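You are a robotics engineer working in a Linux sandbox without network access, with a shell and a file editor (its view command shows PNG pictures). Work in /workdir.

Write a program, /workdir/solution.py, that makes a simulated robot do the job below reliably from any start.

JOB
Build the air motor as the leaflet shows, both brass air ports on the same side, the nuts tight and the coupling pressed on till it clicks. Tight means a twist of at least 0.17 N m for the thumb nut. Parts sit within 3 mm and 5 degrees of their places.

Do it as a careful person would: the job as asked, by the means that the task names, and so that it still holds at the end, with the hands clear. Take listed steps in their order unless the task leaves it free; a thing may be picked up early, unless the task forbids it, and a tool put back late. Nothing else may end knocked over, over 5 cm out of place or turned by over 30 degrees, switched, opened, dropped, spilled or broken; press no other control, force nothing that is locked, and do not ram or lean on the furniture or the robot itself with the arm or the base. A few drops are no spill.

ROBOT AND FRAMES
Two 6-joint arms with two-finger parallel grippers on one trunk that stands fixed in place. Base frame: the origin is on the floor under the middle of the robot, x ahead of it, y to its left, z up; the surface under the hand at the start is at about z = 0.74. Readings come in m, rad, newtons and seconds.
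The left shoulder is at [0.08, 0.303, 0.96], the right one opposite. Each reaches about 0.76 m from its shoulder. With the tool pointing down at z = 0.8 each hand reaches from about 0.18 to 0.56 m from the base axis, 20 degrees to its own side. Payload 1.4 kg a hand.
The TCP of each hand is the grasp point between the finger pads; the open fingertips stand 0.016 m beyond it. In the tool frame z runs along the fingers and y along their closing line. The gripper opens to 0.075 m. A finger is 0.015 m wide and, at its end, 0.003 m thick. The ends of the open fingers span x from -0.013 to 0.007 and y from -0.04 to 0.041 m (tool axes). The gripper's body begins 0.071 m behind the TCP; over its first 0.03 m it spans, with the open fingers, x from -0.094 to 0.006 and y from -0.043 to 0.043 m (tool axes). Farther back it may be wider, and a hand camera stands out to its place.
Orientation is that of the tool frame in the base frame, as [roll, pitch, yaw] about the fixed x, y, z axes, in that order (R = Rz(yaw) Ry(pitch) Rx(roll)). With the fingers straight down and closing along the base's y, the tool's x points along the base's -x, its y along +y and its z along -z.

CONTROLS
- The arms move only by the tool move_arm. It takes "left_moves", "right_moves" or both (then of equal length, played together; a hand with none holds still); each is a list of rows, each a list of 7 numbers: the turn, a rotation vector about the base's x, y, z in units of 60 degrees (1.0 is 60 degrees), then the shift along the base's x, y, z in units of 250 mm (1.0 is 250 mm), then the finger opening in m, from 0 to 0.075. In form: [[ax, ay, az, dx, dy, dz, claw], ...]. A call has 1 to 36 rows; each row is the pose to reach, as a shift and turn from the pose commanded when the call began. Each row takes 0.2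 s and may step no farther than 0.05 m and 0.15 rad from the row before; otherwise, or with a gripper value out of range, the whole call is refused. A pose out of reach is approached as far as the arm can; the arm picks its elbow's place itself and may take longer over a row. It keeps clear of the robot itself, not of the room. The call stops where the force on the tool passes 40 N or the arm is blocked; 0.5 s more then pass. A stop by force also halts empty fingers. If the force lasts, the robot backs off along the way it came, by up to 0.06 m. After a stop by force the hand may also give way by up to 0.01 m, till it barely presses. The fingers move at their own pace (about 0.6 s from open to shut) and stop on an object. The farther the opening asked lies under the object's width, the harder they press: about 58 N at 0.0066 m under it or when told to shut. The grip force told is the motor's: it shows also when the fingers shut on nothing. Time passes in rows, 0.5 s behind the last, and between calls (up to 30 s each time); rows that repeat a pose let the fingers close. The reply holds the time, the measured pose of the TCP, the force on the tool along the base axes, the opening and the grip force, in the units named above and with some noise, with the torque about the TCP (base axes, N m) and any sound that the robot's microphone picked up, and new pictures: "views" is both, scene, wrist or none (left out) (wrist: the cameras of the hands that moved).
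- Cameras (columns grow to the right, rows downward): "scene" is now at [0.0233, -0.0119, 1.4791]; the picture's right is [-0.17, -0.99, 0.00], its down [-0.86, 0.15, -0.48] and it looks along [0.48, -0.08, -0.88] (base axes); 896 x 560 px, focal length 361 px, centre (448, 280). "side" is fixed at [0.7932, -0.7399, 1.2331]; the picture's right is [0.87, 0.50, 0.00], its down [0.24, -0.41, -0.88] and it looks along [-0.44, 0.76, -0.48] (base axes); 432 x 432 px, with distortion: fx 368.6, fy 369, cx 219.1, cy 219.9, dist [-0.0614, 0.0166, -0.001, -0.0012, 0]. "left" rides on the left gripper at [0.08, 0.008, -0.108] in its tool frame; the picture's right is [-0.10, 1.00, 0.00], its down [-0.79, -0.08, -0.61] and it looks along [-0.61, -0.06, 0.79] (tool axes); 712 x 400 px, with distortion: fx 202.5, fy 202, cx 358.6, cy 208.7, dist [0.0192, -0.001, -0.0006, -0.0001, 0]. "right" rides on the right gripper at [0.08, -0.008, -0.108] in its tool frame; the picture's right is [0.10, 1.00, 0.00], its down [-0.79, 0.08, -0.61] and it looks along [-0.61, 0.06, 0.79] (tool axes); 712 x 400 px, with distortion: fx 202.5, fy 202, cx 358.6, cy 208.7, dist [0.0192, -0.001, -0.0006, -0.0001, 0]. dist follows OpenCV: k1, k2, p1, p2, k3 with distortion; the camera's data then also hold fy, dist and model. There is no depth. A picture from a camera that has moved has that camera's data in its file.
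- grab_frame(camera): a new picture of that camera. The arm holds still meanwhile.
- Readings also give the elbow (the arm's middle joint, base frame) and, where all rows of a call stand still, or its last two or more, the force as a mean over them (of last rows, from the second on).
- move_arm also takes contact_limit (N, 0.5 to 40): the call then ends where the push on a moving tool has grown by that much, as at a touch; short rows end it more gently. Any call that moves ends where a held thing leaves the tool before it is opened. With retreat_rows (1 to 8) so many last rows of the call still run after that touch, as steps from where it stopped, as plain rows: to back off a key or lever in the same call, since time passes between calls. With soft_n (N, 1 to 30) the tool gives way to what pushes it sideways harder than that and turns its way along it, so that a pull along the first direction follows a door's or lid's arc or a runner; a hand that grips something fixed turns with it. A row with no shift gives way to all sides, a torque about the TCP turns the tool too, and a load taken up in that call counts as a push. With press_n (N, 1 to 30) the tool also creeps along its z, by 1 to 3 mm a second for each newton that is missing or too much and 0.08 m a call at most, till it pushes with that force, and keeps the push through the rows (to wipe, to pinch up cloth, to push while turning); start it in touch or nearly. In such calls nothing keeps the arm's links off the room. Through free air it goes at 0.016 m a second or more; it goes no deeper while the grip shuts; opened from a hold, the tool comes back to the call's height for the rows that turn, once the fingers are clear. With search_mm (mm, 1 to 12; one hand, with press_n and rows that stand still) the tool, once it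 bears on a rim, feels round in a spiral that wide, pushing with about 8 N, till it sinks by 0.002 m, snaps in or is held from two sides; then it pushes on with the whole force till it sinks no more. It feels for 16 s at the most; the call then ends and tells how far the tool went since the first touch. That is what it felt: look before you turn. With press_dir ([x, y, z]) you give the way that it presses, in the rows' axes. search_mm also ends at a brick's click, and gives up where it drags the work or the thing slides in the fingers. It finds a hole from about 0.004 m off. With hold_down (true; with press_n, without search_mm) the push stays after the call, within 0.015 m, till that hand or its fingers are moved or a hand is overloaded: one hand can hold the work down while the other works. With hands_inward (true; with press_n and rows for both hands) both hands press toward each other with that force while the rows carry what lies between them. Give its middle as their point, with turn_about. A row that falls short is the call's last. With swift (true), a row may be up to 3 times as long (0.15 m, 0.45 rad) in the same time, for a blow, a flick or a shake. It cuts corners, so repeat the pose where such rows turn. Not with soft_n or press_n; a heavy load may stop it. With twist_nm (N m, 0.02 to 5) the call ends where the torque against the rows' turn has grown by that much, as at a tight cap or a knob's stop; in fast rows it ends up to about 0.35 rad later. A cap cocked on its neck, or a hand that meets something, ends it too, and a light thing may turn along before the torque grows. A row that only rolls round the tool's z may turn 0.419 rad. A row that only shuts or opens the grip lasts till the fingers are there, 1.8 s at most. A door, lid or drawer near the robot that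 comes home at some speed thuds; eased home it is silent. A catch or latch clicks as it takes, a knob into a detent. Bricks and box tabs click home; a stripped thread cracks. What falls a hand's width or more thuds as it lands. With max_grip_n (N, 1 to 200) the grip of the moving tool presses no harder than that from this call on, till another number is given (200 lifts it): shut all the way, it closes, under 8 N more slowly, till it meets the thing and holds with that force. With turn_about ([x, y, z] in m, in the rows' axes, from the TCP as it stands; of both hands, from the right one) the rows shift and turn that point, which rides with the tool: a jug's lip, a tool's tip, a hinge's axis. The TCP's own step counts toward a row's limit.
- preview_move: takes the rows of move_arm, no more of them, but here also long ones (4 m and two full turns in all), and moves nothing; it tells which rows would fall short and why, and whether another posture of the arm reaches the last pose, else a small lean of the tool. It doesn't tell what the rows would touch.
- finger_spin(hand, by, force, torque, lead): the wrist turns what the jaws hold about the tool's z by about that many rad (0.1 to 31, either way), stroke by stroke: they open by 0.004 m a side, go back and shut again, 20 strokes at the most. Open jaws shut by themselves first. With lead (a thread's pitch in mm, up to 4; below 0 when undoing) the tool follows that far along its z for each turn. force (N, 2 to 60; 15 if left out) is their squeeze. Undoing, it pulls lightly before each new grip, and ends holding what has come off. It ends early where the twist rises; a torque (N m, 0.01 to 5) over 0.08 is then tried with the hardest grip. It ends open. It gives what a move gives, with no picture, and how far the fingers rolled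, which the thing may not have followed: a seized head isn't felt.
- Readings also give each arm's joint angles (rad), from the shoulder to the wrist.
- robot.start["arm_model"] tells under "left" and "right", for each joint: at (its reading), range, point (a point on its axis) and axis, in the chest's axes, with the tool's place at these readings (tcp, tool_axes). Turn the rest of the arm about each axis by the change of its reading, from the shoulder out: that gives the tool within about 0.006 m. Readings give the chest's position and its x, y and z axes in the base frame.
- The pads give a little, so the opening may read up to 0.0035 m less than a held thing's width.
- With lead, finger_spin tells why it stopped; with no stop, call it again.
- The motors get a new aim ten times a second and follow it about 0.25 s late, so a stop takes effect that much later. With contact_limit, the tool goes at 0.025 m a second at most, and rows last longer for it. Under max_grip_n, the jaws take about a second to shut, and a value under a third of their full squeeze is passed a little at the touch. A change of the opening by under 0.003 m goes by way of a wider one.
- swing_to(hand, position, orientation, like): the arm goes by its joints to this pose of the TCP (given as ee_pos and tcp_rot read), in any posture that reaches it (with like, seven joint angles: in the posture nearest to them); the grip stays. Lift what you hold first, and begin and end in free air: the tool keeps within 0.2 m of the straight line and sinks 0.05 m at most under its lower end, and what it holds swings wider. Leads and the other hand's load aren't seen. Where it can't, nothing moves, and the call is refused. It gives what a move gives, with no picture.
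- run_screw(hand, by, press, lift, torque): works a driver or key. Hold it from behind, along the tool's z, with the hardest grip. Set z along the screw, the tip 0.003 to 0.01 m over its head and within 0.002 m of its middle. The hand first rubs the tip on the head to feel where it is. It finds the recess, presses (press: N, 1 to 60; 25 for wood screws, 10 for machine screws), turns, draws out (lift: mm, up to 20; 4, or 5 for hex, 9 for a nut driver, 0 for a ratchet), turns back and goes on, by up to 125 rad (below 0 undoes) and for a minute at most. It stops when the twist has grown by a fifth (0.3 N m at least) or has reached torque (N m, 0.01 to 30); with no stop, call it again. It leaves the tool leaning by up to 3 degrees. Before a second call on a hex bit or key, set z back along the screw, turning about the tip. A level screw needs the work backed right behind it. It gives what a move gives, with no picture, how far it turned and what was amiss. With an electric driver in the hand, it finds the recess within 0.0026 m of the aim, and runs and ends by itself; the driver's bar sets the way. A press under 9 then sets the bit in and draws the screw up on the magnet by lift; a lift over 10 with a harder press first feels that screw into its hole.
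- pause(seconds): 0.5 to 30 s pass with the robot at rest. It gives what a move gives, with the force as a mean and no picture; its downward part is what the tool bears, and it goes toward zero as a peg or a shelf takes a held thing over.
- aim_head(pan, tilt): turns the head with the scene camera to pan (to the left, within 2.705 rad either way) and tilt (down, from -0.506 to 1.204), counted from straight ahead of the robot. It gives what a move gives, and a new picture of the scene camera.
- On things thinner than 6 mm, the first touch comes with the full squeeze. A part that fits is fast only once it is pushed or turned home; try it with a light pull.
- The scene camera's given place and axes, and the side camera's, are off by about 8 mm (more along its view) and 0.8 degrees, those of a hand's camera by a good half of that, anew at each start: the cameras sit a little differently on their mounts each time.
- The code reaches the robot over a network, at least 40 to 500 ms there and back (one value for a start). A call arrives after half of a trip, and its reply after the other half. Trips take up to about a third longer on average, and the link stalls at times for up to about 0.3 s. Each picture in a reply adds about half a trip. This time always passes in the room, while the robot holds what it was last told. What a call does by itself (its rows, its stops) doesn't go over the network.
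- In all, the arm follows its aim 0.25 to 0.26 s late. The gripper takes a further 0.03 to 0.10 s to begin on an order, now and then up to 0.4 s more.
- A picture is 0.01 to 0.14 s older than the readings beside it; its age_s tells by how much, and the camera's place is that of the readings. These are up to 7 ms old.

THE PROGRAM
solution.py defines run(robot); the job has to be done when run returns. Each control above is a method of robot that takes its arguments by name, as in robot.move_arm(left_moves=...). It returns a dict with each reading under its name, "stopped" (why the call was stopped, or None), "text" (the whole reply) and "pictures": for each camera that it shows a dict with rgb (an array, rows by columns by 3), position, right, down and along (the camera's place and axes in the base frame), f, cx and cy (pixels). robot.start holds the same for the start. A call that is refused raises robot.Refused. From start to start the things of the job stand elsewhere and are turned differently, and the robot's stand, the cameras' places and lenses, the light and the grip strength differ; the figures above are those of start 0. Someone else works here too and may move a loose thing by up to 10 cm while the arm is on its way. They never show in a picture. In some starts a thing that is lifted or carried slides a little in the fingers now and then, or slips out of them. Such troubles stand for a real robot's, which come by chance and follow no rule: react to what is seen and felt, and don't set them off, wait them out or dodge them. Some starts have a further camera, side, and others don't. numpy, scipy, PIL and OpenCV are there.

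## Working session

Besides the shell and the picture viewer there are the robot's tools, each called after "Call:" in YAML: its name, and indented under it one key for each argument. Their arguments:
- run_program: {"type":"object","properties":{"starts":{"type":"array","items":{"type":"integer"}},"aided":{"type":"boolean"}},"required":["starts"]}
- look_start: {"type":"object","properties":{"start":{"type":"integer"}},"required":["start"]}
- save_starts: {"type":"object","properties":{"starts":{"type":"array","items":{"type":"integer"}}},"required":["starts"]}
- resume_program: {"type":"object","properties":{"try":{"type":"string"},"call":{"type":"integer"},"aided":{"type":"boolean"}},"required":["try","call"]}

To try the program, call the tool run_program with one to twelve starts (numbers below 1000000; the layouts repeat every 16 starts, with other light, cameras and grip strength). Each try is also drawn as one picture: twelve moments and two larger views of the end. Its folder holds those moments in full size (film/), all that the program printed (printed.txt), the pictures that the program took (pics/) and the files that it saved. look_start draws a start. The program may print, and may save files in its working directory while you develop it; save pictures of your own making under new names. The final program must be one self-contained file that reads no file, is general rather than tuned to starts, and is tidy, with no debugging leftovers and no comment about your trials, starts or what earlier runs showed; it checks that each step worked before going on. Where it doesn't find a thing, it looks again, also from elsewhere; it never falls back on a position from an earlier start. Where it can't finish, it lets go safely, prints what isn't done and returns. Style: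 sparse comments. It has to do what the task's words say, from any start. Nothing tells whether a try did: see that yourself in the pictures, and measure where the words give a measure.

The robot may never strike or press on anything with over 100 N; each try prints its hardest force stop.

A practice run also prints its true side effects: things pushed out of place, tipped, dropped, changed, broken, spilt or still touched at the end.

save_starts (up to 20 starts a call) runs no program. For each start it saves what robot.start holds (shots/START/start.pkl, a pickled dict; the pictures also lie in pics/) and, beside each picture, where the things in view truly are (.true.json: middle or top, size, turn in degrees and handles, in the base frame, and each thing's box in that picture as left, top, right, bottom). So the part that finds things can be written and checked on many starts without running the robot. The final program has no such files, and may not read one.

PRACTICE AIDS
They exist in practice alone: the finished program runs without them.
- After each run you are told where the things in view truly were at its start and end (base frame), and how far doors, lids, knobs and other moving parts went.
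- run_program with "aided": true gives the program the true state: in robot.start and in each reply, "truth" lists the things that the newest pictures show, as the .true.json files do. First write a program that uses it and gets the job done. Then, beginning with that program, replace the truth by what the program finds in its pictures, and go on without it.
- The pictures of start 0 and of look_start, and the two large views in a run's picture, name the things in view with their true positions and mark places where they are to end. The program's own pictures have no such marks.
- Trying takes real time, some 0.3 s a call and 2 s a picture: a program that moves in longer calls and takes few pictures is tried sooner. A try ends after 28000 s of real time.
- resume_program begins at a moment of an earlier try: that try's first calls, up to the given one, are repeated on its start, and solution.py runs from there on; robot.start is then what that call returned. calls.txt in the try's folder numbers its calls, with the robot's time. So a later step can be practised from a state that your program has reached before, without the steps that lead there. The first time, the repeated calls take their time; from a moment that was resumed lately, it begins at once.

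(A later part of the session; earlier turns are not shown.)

```bash
cd /workdir; ls; wc -l src/*; cat src/e_sweep* 
```

```text
__pycache__
dev
pics
runs
shots
solution.py
src
src_033
src_037
src_old0
src_old1
start0
w
   178 src/a_geom.py
   224 src/b_shapes.py
   218 src/c_vision.py
   116 src/d_filter.py
   217 src/e_scene.py
   133 src/e_sweep.py
   233 src/f_arm.py
   117 src/g_grasp.py
   206 src/h_bench.py
   239 src/i_hands.py
   476 src/j_job.py
    19 src/k_run.py
  2376 total
# ---------------------------------------------------------------- finding things anywhere on the bench

CELL = 0.004
GRID = np.stack(np.meshgrid(np.arange(0.1, 0.95, CELL), np.arange(-0.72, 0.72, CELL), indexing="ij"), -1)
COUNTS = {"cylinder": 1, "plate": 1, "nut": 2, "coupling": 1, "bearing": 2, "bearing rack": 1, "vane rack": 1,
          "base": 1, "rotor": 1}
# The ways in which parts may lie after a fall: which way is then down, in their own axes.
FALLS = {"nut": [(1, 0, 0), (0.939, 0, -0.344), (0, 0, 1)], "coupling": [(1, 0, 0)], "rotor": [(1, 0, 0)],
         "cylinder": block((0.594, -0.594), (0.805, -0.805), [0])}
LEANS = [np.eye(3), *(rot(27 * DEG * rz(a)[0]) for a in np.arange(6) * np.pi / 3)]


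def from_above(view, image, height=0.0):
    """A picture laid out over the grid of the bench."""
    C = apply(inv(view.camera.pose()), np.dstack([GRID, np.full(GRID.shape[:2], TABLE + height)]))
    uv = view.pixels(C)
    return view.sample(image, uv) * (view.within(uv) & (C[..., 2] > 0.03))


def largest(mask):
    count, labels, stats, _ = cv2.connectedComponentsWithStats(mask.astype(np.uint8), connectivity=4)
    return (labels == 1 + stats[1:, 4].argmax() if count > 1 else labels > 0).astype(np.uint8)


def round_kernel(size):
    return cv2.getStructuringElement(cv2.MORPH_ELLIPSE, (int(size / CELL) | 1,) * 2)


def leaning_box(rim):
    """Points on a box that leans back from the front edge of an outline and is no wider than that edge."""
    if not len(rim):
        return np.zeros((0, 3))
    turns = [rz(np.arctan2(*rim.sum(0)[::-1]) + a) for a in np.linspace(-0.6, 0.6, 61)]
    R = max(turns, key=lambda R: np.sum(rim @ R[:2, 0] < (rim @ R[:2, 0]).min() + 0.008))
    depth, side = (rim @ R[:2, :2]).T
    front = side[depth < depth.min() + 0.025]
    foot = np.c_[depth, np.clip(side, front.min(), front.max()), np.full(len(rim), TABLE)]
    return np.vstack([foot + [0.4 * h, 0, h] for h in np.arange(0, 0.29, 0.02)]) @ R.T


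def free_bench(view):
    """The part of the grid that is bench top, and points on the leaflet that stands on it."""
    bench = (from_above(view, view.colour("bench")) > 0.5).astype(np.uint8)
    bench = largest(cv2.morphologyEx(bench, cv2.MORPH_OPEN, round_kernel(0.012)))
    rim = max(cv2.findContours(bench, cv2.RETR_EXTERNAL, cv2.CHAIN_APPROX_SIMPLE)[0], key=len)
    bench = cv2.fillPoly(bench, [rim], 1)
    whole = cv2.fillPoly(0 * bench, [cv2.convexHull(rim)], 1)
    notch = (whole > bench) & (GRID[..., 0] > 0.4)
    notch = cv2.morphologyEx(notch.astype(np.uint8), cv2.MORPH_OPEN, round_kernel(0.06))
    leaflet = largest(notch * cv2.dilate((from_above(view, view.colour("white")) > 0.5).astype(np.uint8), round_kernel(0.1)))
    bench = whole * cv2.morphologyEx(bench, cv2.MORPH_CLOSE, round_kernel(0.1), borderValue=0) > leaflet
    hidden = GRID[leaflet > cv2.erode(leaflet, round_kernel(0.012), borderValue=1)][::3]
    return cv2.erode(bench.astype(np.uint8), round_kernel(0.02)), leaning_box(hidden)


def in_picture(view, region):
    """The pixels that show a region of the grid."""
    uv = np.stack(np.meshgrid(*(np.arange(1.5, n, 4) for n in view.size)), -1)
    cell = ((view.on_plane(uv, TABLE)[..., :2] - GRID[0, 0]) / CELL).astype(np.float32)
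    return cv2.resize(cv2.remap(region.astype(np.float32), cell[..., 1], cell[..., 0], cv2.INTER_LINEAR), view.size)


def peaks(view, shape, others, allowed, count, level):
    """Places on the bench where the picture has a blob of the shape's colour and size."""
    plain = shape.colour in ("metal", "white")
    image = view.colour("grey" if plain else shape.colour) * in_picture(view, allowed)
    for other in others:
        if isinstance(other.shape, Shape) and (plain or other.shape.colour == shape.colour):
            for blob in other.shape.blobs:
                rim = cv2.convexHull(np.round(view.project(apply(other.pose(), blob))).astype(np.int32))
                cv2.polylines(cv2.fillConvexPoly(image, rim, 0), [rim], True, 0, 3)
    level += 0.022 if shape.colour == "red" else min(shape.middle[2], 0.03)
    image = from_above(view, image, level)
    width = min(shape.radius, 0.06) / CELL / 1.6
    score = (cv2.GaussianBlur(image, (0, 0), width) - 0.7 * cv2.GaussianBlur(image, (0, 0), 3 * width)) * allowed
    score *= score >= cv2.dilate(score, round_kernel(shape.radius + 0.01))
    found, least = [], max(0.04, 0.2 * score.max())
    while len(found) < count and score.max() > least:
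        found.append(np.r_[GRID[np.unravel_index(score.argmax(), score.shape)], TABLE + level])
        score[norm(GRID - found[-1][:2]) < max(0.02, 1.2 * shape.radius)] = 0
    return found


def resting(kind, down, turn=0.0):
    """The pose of a part that rests on the level zero, with its middle over the origin."""
    shape = SHAPES[kind]
    R = rz(turn) @ ry(np.arccos(-down[2])) @ rz(-np.arctan2(down[1], down[0]))
    return pose(R, [*-(R @ shape.middle)[:2], -(np.vstack(shape.blobs) @ R[2]).min()])


def way_down(thing):
    """Of the ways in which a thing can rest, the one that it is nearest to."""
    return min(np.array([-UP, *FALLS.get(thing.name, ())]), key=lambda down: thing.pose()[2, :3] @ down)


def lying(T):
    return lean(T) > 50 * DEG


def shape_at(kind, T):
    """A rotor that lies may have rolled, so its slots are left out."""
    return SHAPES["lying rotor" if kind == "rotor" and lying(T) else kind]


def rests(kind, fallen):
    """The ways a thing may rest over the origin, as groups of poses with their covariance."""
    shape = SHAPES[kind]
    step, side = (15 if shape.colour == "white" else 30) * DEG, max(4, shape.radius / MM / 8)
    poses = [pose(rz(a)) for a in np.arange(0, shape.period or step, step)]
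    if kind == "bearing":
        poses = [pose(R, UP * 0.02) for R in LEANS] + poses * fallen
    yield poses, np.diag(spread([side, side, 0.5], [0.5, 0.5, 0.3 * step / DEG]) ** 2)
    for down in (d for d in FALLS.get(kind, ()) if fallen and d[0] >= 0):
        poses = [resting(kind, down, a) for a in np.arange(12 if down[0] else 1) * step]
        A = adjoint(inv(poses[0]))
        yield poses, A @ np.diag(spread([8, 8, 0.5], [0.5, 0.5, 9]) ** 2) @ A.T


def detect(view, kind, others, allowed, count=4, fallen=False, level=0.0):
    """Matches of a kind of thing within a region, the best first."""
    shape, matches, found = SHAPES[kind], [], []
    for point in peaks(view, shape, others, allowed, count, level):
        for poses, cov in rests(kind, fallen):
            body = Frame(Filter(), None, np.eye(4), np.zeros(6), shape_at(kind, poses[0]), kind)
            height = TABLE + apply(poses[0], shape.middle)[2]
            x, y, _ = view.on_plane(view.project(point), height) if lying(poses[0]) else point
            match = locate(view, body, others, cov, [shifted(T, [x, y, TABLE + level]) for T in poses])
            if match and match.share > 0.5 and match.score > 0.75:
                matches.append(match)
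    for match in sorted(matches, key=lambda m: 0.03 * lying(m.place) - m.score):
        if all(norm(apply(match.place, shape.middle) - apply(m.place, shape.middle)) > 0.012 for m in found):
            found.append(match)
    return found
```

```bash
cd /workdir; cat src/e_scene*
```

```text
class ToolFrame:
    """Where a hand truly is: its reading, plus errors of the joints (fixed, sagging, wandering) and of the mounts."""
    FIXED, SAG, WANDER, SHOULDER, FLANGE = slice(0, 6), slice(6, 10), slice(10, 16), slice(16, 22), slice(22, 28)
    DRIFT = 0.15 * DEG

    def __init__(self, filt, side, reply):
        self.filter, self.side, self.shape, self.name = filt, side, Gripper(), side
        sd = np.r_[np.array([0.8, 1, 1, 3.5, 3, 3.5, 0.3, 0.3, 0.3, 0.4]) * DEG, [self.DRIFT] * 6,
                   spread(4, 0.6), spread(0.6, 0.5)]
        self.i, self.errors, self.q, self.key = filt.add(self, sd), np.zeros(len(sd)), None, None
        self.errors[self.SAG] = np.array([0.3, 0.25, 0.45, 1.2]) * DEG
        # The arm is set up so that the joint errors shift the tool little in the middle of its range.
        q = joints(side, pose(DOWN, SHOULDER[side] * [0, 0.7, 0] + [0.38, 0, 0.85]))
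        mix = np.eye(len(sd))
        mix[16:19, self.FIXED] = -DOWN @ jacobian(side, q)[:3]
        filt.P[self.i, self.i] = mix @ filt.P[self.i, self.i] @ mix.T
        self.read(reply)

    def read(self, reply):
        self.reading, self.shape.gap = read_pose(reply, self.side), reply[self.side + "_finger_gap"]
        q = joints(self.side, self.reading)
        if q is not None:
            if self.q is not None:
                self.forget(np.exp(-np.abs(q - self.q) / 0.5 - np.abs(q - self.q).max() / 3))
            self.q = q

    def forget(self, stay):
        i, P, stay = np.arange(28)[self.WANDER] + self.i.start, self.filter.P, np.broadcast_to(stay, 6)
        self.errors[self.WANDER] *= stay
        P[i] *= stay[:, None]
        P[:, i] *= stay
        P[i, i] += (1 - stay ** 2) * self.DRIFT ** 2

    def design(self, q):
        T, points, axes = chain(self.side, q)
        hand = apply(T, [-0.04, 0, -0.11])
        levers = [(0.3 * points[2] + 0.4 * points[3] + 0.3 * hand - points[1]) / 0.3,
                  (0.5 * points[3] + 0.4 * hand - 0.9 * points[2]) / 0.25, (hand - points[3]) / 0.1, (hand - points[4]) / 0.1]
        sag = np.zeros((6, 4))
        sag[1:5] = np.diag([r[0] * a[1] - r[1] * a[0] for r, a in zip(levers, axes[1:])])
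        return np.hstack([np.eye(6), sag, np.eye(6)])

    def mounts(self, e):
        shoulder = pose(None, SHOULDER[self.side])
        return nudge(shoulder, e[self.SHOULDER]) @ inv(shoulder), nudge(np.eye(4), e[self.FLANGE])

    def true_pose(self, q):
        e = self.errors + self.filter.x[self.i]
        stand, flange = self.mounts(e)
        return stand @ forward(self.side, q + self.design(q) @ e[:16]) @ flange

    def joints_for(self, T):
        """The joint readings at which the hand is truly at T, and the room left to the joints' ends."""
        stand, flange = self.mounts(self.errors)
        true = joints(self.side, inv(stand) @ T @ inv(flange))
        if slack(true) < -0.2:
            return None, -1.0
        q = true - self.design(true - self.errors[self.FIXED]) @ self.errors[:16]
        return q, min(slack(q), slack(true) + 0.02, 6 * trunk_room(self.side, forward(self.side, q)))

    def pose(self):
        key = self.q.tobytes() + (self.errors + self.filter.x[self.i]).tobytes()
        if key != self.key:
            self.key, self.cached = key, self.true_pose(self.q)
        return self.cached

    def jacobian(self):
        J = np.zeros((6, len(self.filter.x)))
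        J[:, self.i] = np.hstack([jacobian(self.side, self.q) @ self.design(self.q),
                                  adjoint(inv(self.pose()) @ pose(None, SHOULDER[self.side])), np.eye(6)])
        return J

    def commit(self):
        self.errors += self.filter.x[self.i]


def term(filt, outline, rel, sigma):
    """What one outline, fitted at rel, says about the filter's unknowns."""
    now, A = filt.between(outline.view.camera, outline.body)
    H, b, _ = outline.measure(rel, sigma)
    soft = np.linalg.inv(np.eye(6) + H @ np.diag(spread(0.06, 0.1) ** 2))
    return A, soft @ H, soft @ (b + H @ (twist(now, rel) + A @ filt.x))


class Match:
    def __init__(self, outline, rel, prior):
        self.outline = outline
        self.rel, self.share = outline.settle(rel, prior, (2, 1.6, 1.3, 1))
        d = twist(outline.rel, self.rel)
        self.tint, self.surprise = outline.tint(self.rel)[0, 0], d @ prior @ d
        self.merit = self.share + 0.5 * self.tint
        self.score = self.merit - 0.008 * self.surprise
        self.place = outline.view.camera.pose() @ self.rel


def locate(view, body, others, cov, places=(None,)):
    """The best match of a body near its expected pose, or near one of several; None if it is out of sight."""
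    cov = cov + np.diag(spread(0.15, 0.15) ** 2)
    found = []
    for place in places:
        outline = Outline(view, body, others, place)
        if outline.size > 8:
            found += [(score, outline, rel) for score, rel in outline.search(cov, 3 if len(places) == 1 else 1)]
    for twin in (t for t in others if t is not body and t.name == body.name):
        p, depth = apply(inv(view.camera.pose()), twin.pose()[:3, 3]), 3 * np.sqrt(np.trace(cov[:3, :3]))
        found = [f for f in found if norm(np.cross(f[2][:3, 3], unit(p))) > body.shape.radius
                 or abs(norm(f[2][:3, 3]) - norm(p)) > body.shape.radius + depth]
    found.sort(key=lambda f: -f[0])
    return max((Match(outline, rel, np.linalg.inv(cov)) for _, outline, rel in found[:4]),
               key=lambda m: m.score, default=None)


class Scene:
    """All that is known about the bench."""

    def __init__(self):
        self.filter = Filter()
        self.world = Frame(self.filter, None, np.eye(4), np.zeros(6))
        self.things, self.tools, self.walls = [], [], np.zeros((0, 3))

    def add(self, kind):
        thing = Frame(self.filter, None, np.eye(4), np.zeros(6), SHAPES[kind], kind)
        thing.port = thing.nearest = 0.0
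        self.things.append(thing)
        return thing

    def all(self, kind):
        return [t for t in self.things if t.name == kind]

    def cloud(self, near, reach=0.3, without=None):
        clouds = [self.walls]
        for thing in self.things:
            T = thing.pose()
            if not thing.rides_on(without) and norm(T[:3, 3] - near) < reach + thing.shape.span:
                clouds.append(apply(T, thing.shape.skin))
        P = np.vstack(clouds)
        return P[norm(P - near) < reach]

    def doubt(self, camera, body, P=None):
        A = self.filter.between(camera, body)[1]
        return A @ (self.filter.P if P is None else P) @ A.T

    def has_moved(self, view, thing, freedom):
        """Tries whether a thing is seen better with that much more variance, and if so grants it."""
        others = self.things + self.tools
        part = max((t for t in self.things if t.rides_on(thing) and (t is thing or t.name in ("cylinder", "plate"))),
                   key=lambda t: Outline(view, t, others).size * DISTINCT.get(t.shape.colour, 1))
        cov, A = self.doubt(view.camera, part), adjoint(inv(part.pose()) @ thing.pose())
        near = locate(view, part, others, cov)
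        if near is None or near.share > 0.85 and near.surprise < 8:
            return False
        wide = locate(view, part, others, cov + A @ freedom @ A.T) or near
        d = twist(wide.outline.rel, wide.rel)
        odd = d @ np.linalg.solve(cov + np.diag(spread(0.3, 1) ** 2), d) > 12
        if odd and wide.share > 0.55 and wide.merit > max(0.68, near.merit + 0.05 - 0.004 * near.surprise):
            note("  MOVED", thing.name, part.name, f6(d), "%.2f > %.2f" % (wide.merit, near.merit))
            self.filter.P[thing.i, thing.i] += freedom
            return True
        return False

    def fit(self, view, wanted=(), extra=3):
        """Corrects the filter by one view, from the wanted things and a few landmarks. Returns the matches."""
        filt, others, camera = self.filter, self.things + self.tools, view.camera
        ranked = []
        for thing in self.things:
            if thing in wanted or not isinstance(thing.parent, ToolFrame):
                C = apply(inv(camera.pose()) @ thing.pose(), thing.shape.middle)
                if C[2] > 0.02 and view.within(view.pixels(C), -40):
                    outline = Outline(view, thing, others)
                    if outline.seen > (0.08 if thing in wanted else 0.4):
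                        ranked.append((outline.size * outline.seen * DISTINCT.get(thing.shape.colour, 1), thing))
        ranked = [thing for _, thing in sorted(ranked, key=lambda r: -r[0])]
        marks = [thing for thing in ranked if thing not in wanted][:extra]
        terms, P, found = [], filt.P, {}
        for thing in ranked + [t for t in ranked[:2] if t in wanted]:
            if thing not in found and (thing in wanted or thing in marks):
                cov = self.doubt(camera, thing, P)
                lost = ramp(np.sqrt(np.trace(cov[:3, :3])), 0.004, 0.015)
                if thing.name == "vane" and lost > 0.6 and thing not in wanted:
                    continue
                match = locate(view, thing, others, cov * (1 + lost ** 2))
                if match and match.share > 0.42 and match.score > (0.52 if thing in wanted else 0.65) + 0.2 * lost:
                    found[thing] = match
                    terms.append(term(filt, match.outline, match.rel, 1))
                    P = filt.solve(terms)
        outlines = [Outline(view, thing, others) for thing in found]
        for sigma in (1.3, 1, 1):
            terms = [term(filt, o, filt.between(camera, o.body)[0], sigma) for o in outlines if o.size > 4]
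            filt.solve(terms)
        filt.commit(terms)
        for thing in found:
            if thing.name in PORTS:
                thing.port += self.port_sign(view, thing, 1) - self.port_sign(view, thing, -1)
        return found

    def port_sign(self, view, thing, side):
        """Brass seen on one flank of a part, less a share of what a port there would show, in square mm."""
        T, eye, (half, level) = thing.pose() @ pose(np.diag([side, side, 1])), view.camera.pose()[:3, 3], PORTS[thing.name]
        across = np.linspace(-half, half, 5)
        P = apply(T, np.array(block(across, [-30.2], level + across) + block(across, [-29], [level + half + 1.2])) * MM)
        facing = unit(eye - P) @ T[:3, :3]
        area = np.r_[-facing[:25, 1] * 0.16 * half ** 2, facing[25:, 2] * half] * view.within(view.project(P))
        for other in self.things + self.tools:
            U = inv(T if other is thing else other.pose())
            area *= ~other.shape.blocks(apply(U, P), apply(U, eye))
        rim = view.project(apply(T, np.array(block((-8, 8), (-32, -25), (level - 8, level + 8))) * MM))
        mask = cv2.fillConvexPoly(np.zeros(view.size[::-1], np.uint8), cv2.convexHull(np.round(rim).astype(np.int32)), 1)
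        for other in self.all("nut") + self.all("vane"):
            rim = np.clip(view.project(apply(other.pose(), other.shape.corners)), -2000, 2000).round().astype(np.int32)
            cv2.polylines(cv2.fillConvexPoly(mask, cv2.convexHull(rim), 0), [cv2.convexHull(rim)], True, 0, 5)
        expected, pixel = np.maximum(area, 0).sum(), apply(inv(view.camera.pose()), P[12])[2] / view.f[0] / MM
        brass = (view.colour("brass") * mask).sum() * pixel ** 2
        return (min(brass, 0.7 * expected + 5) - 0.2 * expected) / max(pixel, 1)


DISTINCT = {"metal": 0.4, "orange": 0.5, "white": 0.15}
PORTS = {"base": (4, 8), "cylinder": (5, 20)}
```

```bash
cd /workdir; cat src/h_bench*
```

```text
# ---------------------------------------------------------------- knowing the bench

def note(*words):
    pass


class Bench:
    """Finds the things and keeps track of them."""

    def __init__(self, robot):
        self.robot, self.scene = robot, Scene()
        self.filter, self.world = self.scene.filter, self.scene.world
        self.left, self.right = self.arms = [Arm(robot, self.scene, side) for side in SHOULDER]
        self.left.other, self.right.other = self.right, self.left
        self.neck = Frame(self.filter, None, np.eye(4), np.zeros(6))
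        self.head = Frame(self.filter, self.neck, np.eye(4), spread([6, 6, 10], 0.8))
        self.built, self.top, self.base, self.sought = [], None, None, None
        for arm in self.arms:
            match = locate(View(robot.start["pictures"][arm.side], arm.camera), arm.tool, [],
                           self.scene.doubt(arm.camera, arm.tool))
            if match and match.share > 0.4:
                self.filter.commit([term(self.filter, match.outline, match.rel, 1)])
        self.doubt, self.errors = self.filter.P.copy(), [arm.tool.errors.copy() for arm in self.arms]

    def overview(self, pan=0.0, tilt=1.0):
        for arm in self.arms:
            arm.park()
        picture = self.robot.aim_head(pan=pan, tilt=tilt)["pictures"]["scene"]
        self.neck.rel = told_pose(picture)
        return View(picture, self.head)

    def peek(self, point, turn=0.0):
        """Brings a free hand's camera near a point, from a heading turned by about that much. Returns the arm."""
        options = []
        for arm in self.arms:
            out = arm.outward(pose(None, point))
            for a, tilt, back in block(np.linspace(-92, 92, 9) * DEG, TILTS[:5], (0.0, 0.04, 0.08, 0.13, 0.2)):
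                yaw = np.arctan2(out[1], out[0]) + a
                T = pose(tool_axes(yaw, tilt), [*(point[:2] - back * rz(yaw)[:2, 0]), 0.865])
                seen, across = apply(inv(T @ arm.camera.rel), point), max(0, -np.sign(arm.home[1, 3]) * T[1, 3])
                rim = max(0, -seen[1] / seen[2] - 0.55)
                options.append((norm(seen) + 0.03 * tilt + 0.15 * abs(a - turn) + 0.25 * rim + across, arm, T))
        for _, arm, T in sorted(options, key=lambda o: o[0]):
            if not arm.held and arm.reach(T) > 0.08 and arm.clearance(T, 0.06, self.scene.walls) > 0.025:
                arm.other.park()
                route = arm.route(T, 0.06)
                if route:
                    arm.travel(T, 0.06, route)
                    return arm
        raise Trouble("no hand can look there")

    def settle(self, thing, level=TABLE):
        """Takes in that a thing stands or lies on a level."""
        thing.shape, down = shape_at(thing.name, thing.pose()), way_down(thing)
        level += resting(thing.name, down)[2, 3]
        self.filter.constrain(self.world, thing, lambda T: [T[2, 3] - level, *T[:2, :3] @ down], [0.05 * MM, 1e-3, 1e-3])

    def found_at(self, thing, T):
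        """Starts afresh with a thing that one picture shows at T."""
        sd = spread([20, 20, 0.05], [0.05, 0.05, 9 * bool(thing.shape.period or lying(T))])
        thing.reset(self.world, T, np.zeros(6))
        thing.loosen(spread([20, 20, 8], [3, 3, 0]) if thing.name == "bearing" else sd, pose(None, T[:3, 3]))
        thing.shape, thing.nearest = shape_at(thing.name, T), 0.0

    def survey(self, number=0):
        """Finds every thing with the head, then looks at each from near."""
        scene, pans = self.scene, np.array([0, 0.35, -0.35, 0, 0]) + 0.1 * np.sin(2 * number)
        scene.things.clear()
        self.filter.P = np.pad(self.doubt, (0, len(self.filter.x) - len(self.doubt))) * (1 + 0.5 * number)
        for arm, errors in zip(self.arms, self.errors):
            arm.tool.errors = errors.copy()
        for pan, tilt in zip(pans, (1.0, 0.9, 0.9, 0.7, 1.2)):
            view, known = self.overview(pan, tilt), len(scene.things)
            if not known:
                self.top, scene.walls = free_bench(view)
            for kind, count in COUNTS.items():
                need = count - len(scene.all(kind))
                for match in detect(view, kind, scene.things, self.top, need + 2, number > 0)[:need] if need else ():
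                    self.found_at(scene.add(kind), match.place)
            scene.fit(view, scene.things[known:])
            if len(scene.things) == sum(COUNTS.values()):
                break
        else:
            raise Trouble("not found: " + ", ".join(k for k, n in COUNTS.items() if len(scene.all(k)) < n))
        for y in (-0.06, -0.02, 0.02, 0.06):
            vane = scene.add("vane")
            vane.reset(scene.all("vane rack")[0], pose(None, [0, y, 0.006]), spread([0.8, 0.5, 0.2], [1.5, 1, 1]))
            vane.attach(self.world)
        for thing in sorted(scene.things[:-4], key=lambda t: (t.name != "cylinder", t.name == "bearing", t.pose()[1, 3])):
            self.study(thing)
        self.base = scene.all("base")[0]
        self.top, scene.walls = free_bench(self.overview(pans[0]))

    def study(self, thing):
        """Looks at a thing from near, and from other sides while there is doubt about it."""
        for turn in np.array([0, 70, -70, 35, -35]) * DEG:
            if not turn and thing.name in ("nut", "coupling", "rotor", "plate") and 0 < thing.nearest < 0.3:
                return
            arm = self.peek(apply(thing.pose(), thing.shape.middle), turn)
            view = arm.view()
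            found = self.scene.fit(view, [] if thing.name == "bearing" else [thing], 5)
            if thing.name == "bearing":
                found.update(self.study_bearing(view, thing))
            for other in found:
                distance = norm(view.camera.pose()[:3, 3] - other.pose()[:3, 3])
                other.nearest = min(other.nearest or 1, distance)
            if thing not in found:
                if not self.find_again(view, thing, 0.14) and turn:
                    break
            elif thing.name == "vane rack":
                return self.scene.fit(view, self.scene.all("vane"), 0)
            elif thing.name == "bearing rack":
                return self.choose(view, thing, [thing.pose(), thing.pose() @ pose(rz(np.pi))], spread([1, 1, 0], [0, 0, 1]))
            elif thing.name == "rotor" and not lying(thing.pose()):
                places = [thing.pose() @ pose(rz(a)) for a in np.arange(-45, 45, 15) * DEG]
                return self.choose(view, thing, places, spread([1, 1, 0], [0, 0, 5]))
            elif thing.name == "bearing":
                if turn:
                    return self.rest_bearing(thing)
            elif thing.name not in PORTS or abs(thing.port) > 25 or lying(thing.pose()):
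                return self.face_port(thing)
        if thing.name in PORTS and thing.nearest:
            return self.face_port(thing)
        raise Trouble("the %s is not to be seen" % thing.name)

    def face_port(self, thing):
        """Turns the model round if the port was seen on its other flank. Says whether it did."""
        if thing.port >= 0 or lying(thing.pose()):
            return False
        note("  FLIP", thing.name, thing.port)
        thing.turn(rz(np.pi))
        thing.loosen(spread([2, 2, 0], [0, 0, 3]))
        thing.port *= -1
        return True

    def choose(self, view, thing, places, sd):
        """Moves a thing to the one of several poses that the view bears out best."""
        others = self.scene.things + self.scene.tools
        match = locate(view, thing, others, self.scene.doubt(view.camera, thing) + thing.variance(sd), places)
        if match:
            thing.turn((inv(thing.pose()) @ view.camera.pose() @ match.outline.rel)[:3, :3])
            thing.loosen(sd)
        return self.scene.fit(view, [thing], 0)

    def study_bearing(self, view, bearing):
        """A bearing may sit on its peg, lie beside it or lean on it."""
        T = bearing.pose()
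        return self.choose(view, bearing, [T, *(pose(R, T[:3, 3]) for R in LEANS)], spread(1.5, [7, 7, 0]))

    def rest_bearing(self, bearing):
        T, levels = bearing.pose(), TABLE + np.array([0, 0.016, 0.026])
        note("  bearing", show(T))
        if lean(T) < 12 * DEG and np.abs(levels - T[2, 3]).min() < 0.004:
            bearing.loosen(spread(0.5, [3, 3, 0]))
            self.settle(bearing, levels[np.abs(levels - T[2, 3]).argmin()])

    def crown(self, thing):
        """The thing itself, or the top of what is built on it."""
        return next((t for t in self.built[::-1] if t.name in ("plate", "cylinder") and t.rides_on(thing)), thing)

    def find_again(self, view, thing, reach):
        """Searches a view for a thing that has left its place."""
        others = [t for t in self.scene.things if not t.rides_on(thing)] + self.scene.tools
        part, before = self.crown(thing), thing.pose()
        rel, region = inv(before) @ part.pose(), self.top * (norm(GRID - apply(before, thing.shape.middle)[:2]) < reach)
        matches = detect(view, part.name, others, region, 4, True, rel[2, 3])
        if matches:
            T = matches[0].place @ inv(rel)
            note("  FOUND", thing.name, show(before), "->", show(T), " ".join("%.2f" % m.score for m in matches))
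            if part is thing:
                thing.port = 0.0
            if thing.name in PORTS and not lying(T) and np.cos(heading(T) - heading(before)) < 0:
                T = T @ pose(rz(np.pi))
            self.found_at(thing, T)
            self.scene.fit(view, [part], 0)
        return bool(matches)

    def examine(self, thing):
        """Looks anew from near at a thing that may have been disturbed."""
        part = self.crown(thing)
        arm = self.peek(apply(part.pose(), part.shape.middle))
        if part is not thing:
            arm.look(part, thing, watch=thing)
        else:
            if thing.name in FALLS:
                self.find_again(arm.view(), thing, 0.06)
            thing.nearest = 0.0
            self.study(thing)

    def take_stock(self):
        """Checks with the head that the loose things are where they were, and follows those that are not."""
        view = self.overview()
        loose = [t for t in self.scene.things if t.parent is self.world and "rack" not in t.name]
        found = self.scene.fit(view, [self.crown(t) for t in loose])
        for thing in loose:
            T, match = thing.pose(), found.get(self.crown(thing))
            if match and T[2, 3] > TABLE + 0.005 and norm(T[:2, 3] - self.base.pose()[:2, 3]) < 0.04:
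                continue
            doubtful = not match or match.merit < 0.75
            if thing is self.sought:
                if doubtful and not self.find_again(view, thing, 0.2):
                    self.find_again(view, thing, 2)
            elif not doubtful or thing.name == "vane" or not self.find_again(view, thing, 0.2):
                continue
            with suppress(Trouble):
                self.examine(thing)
```

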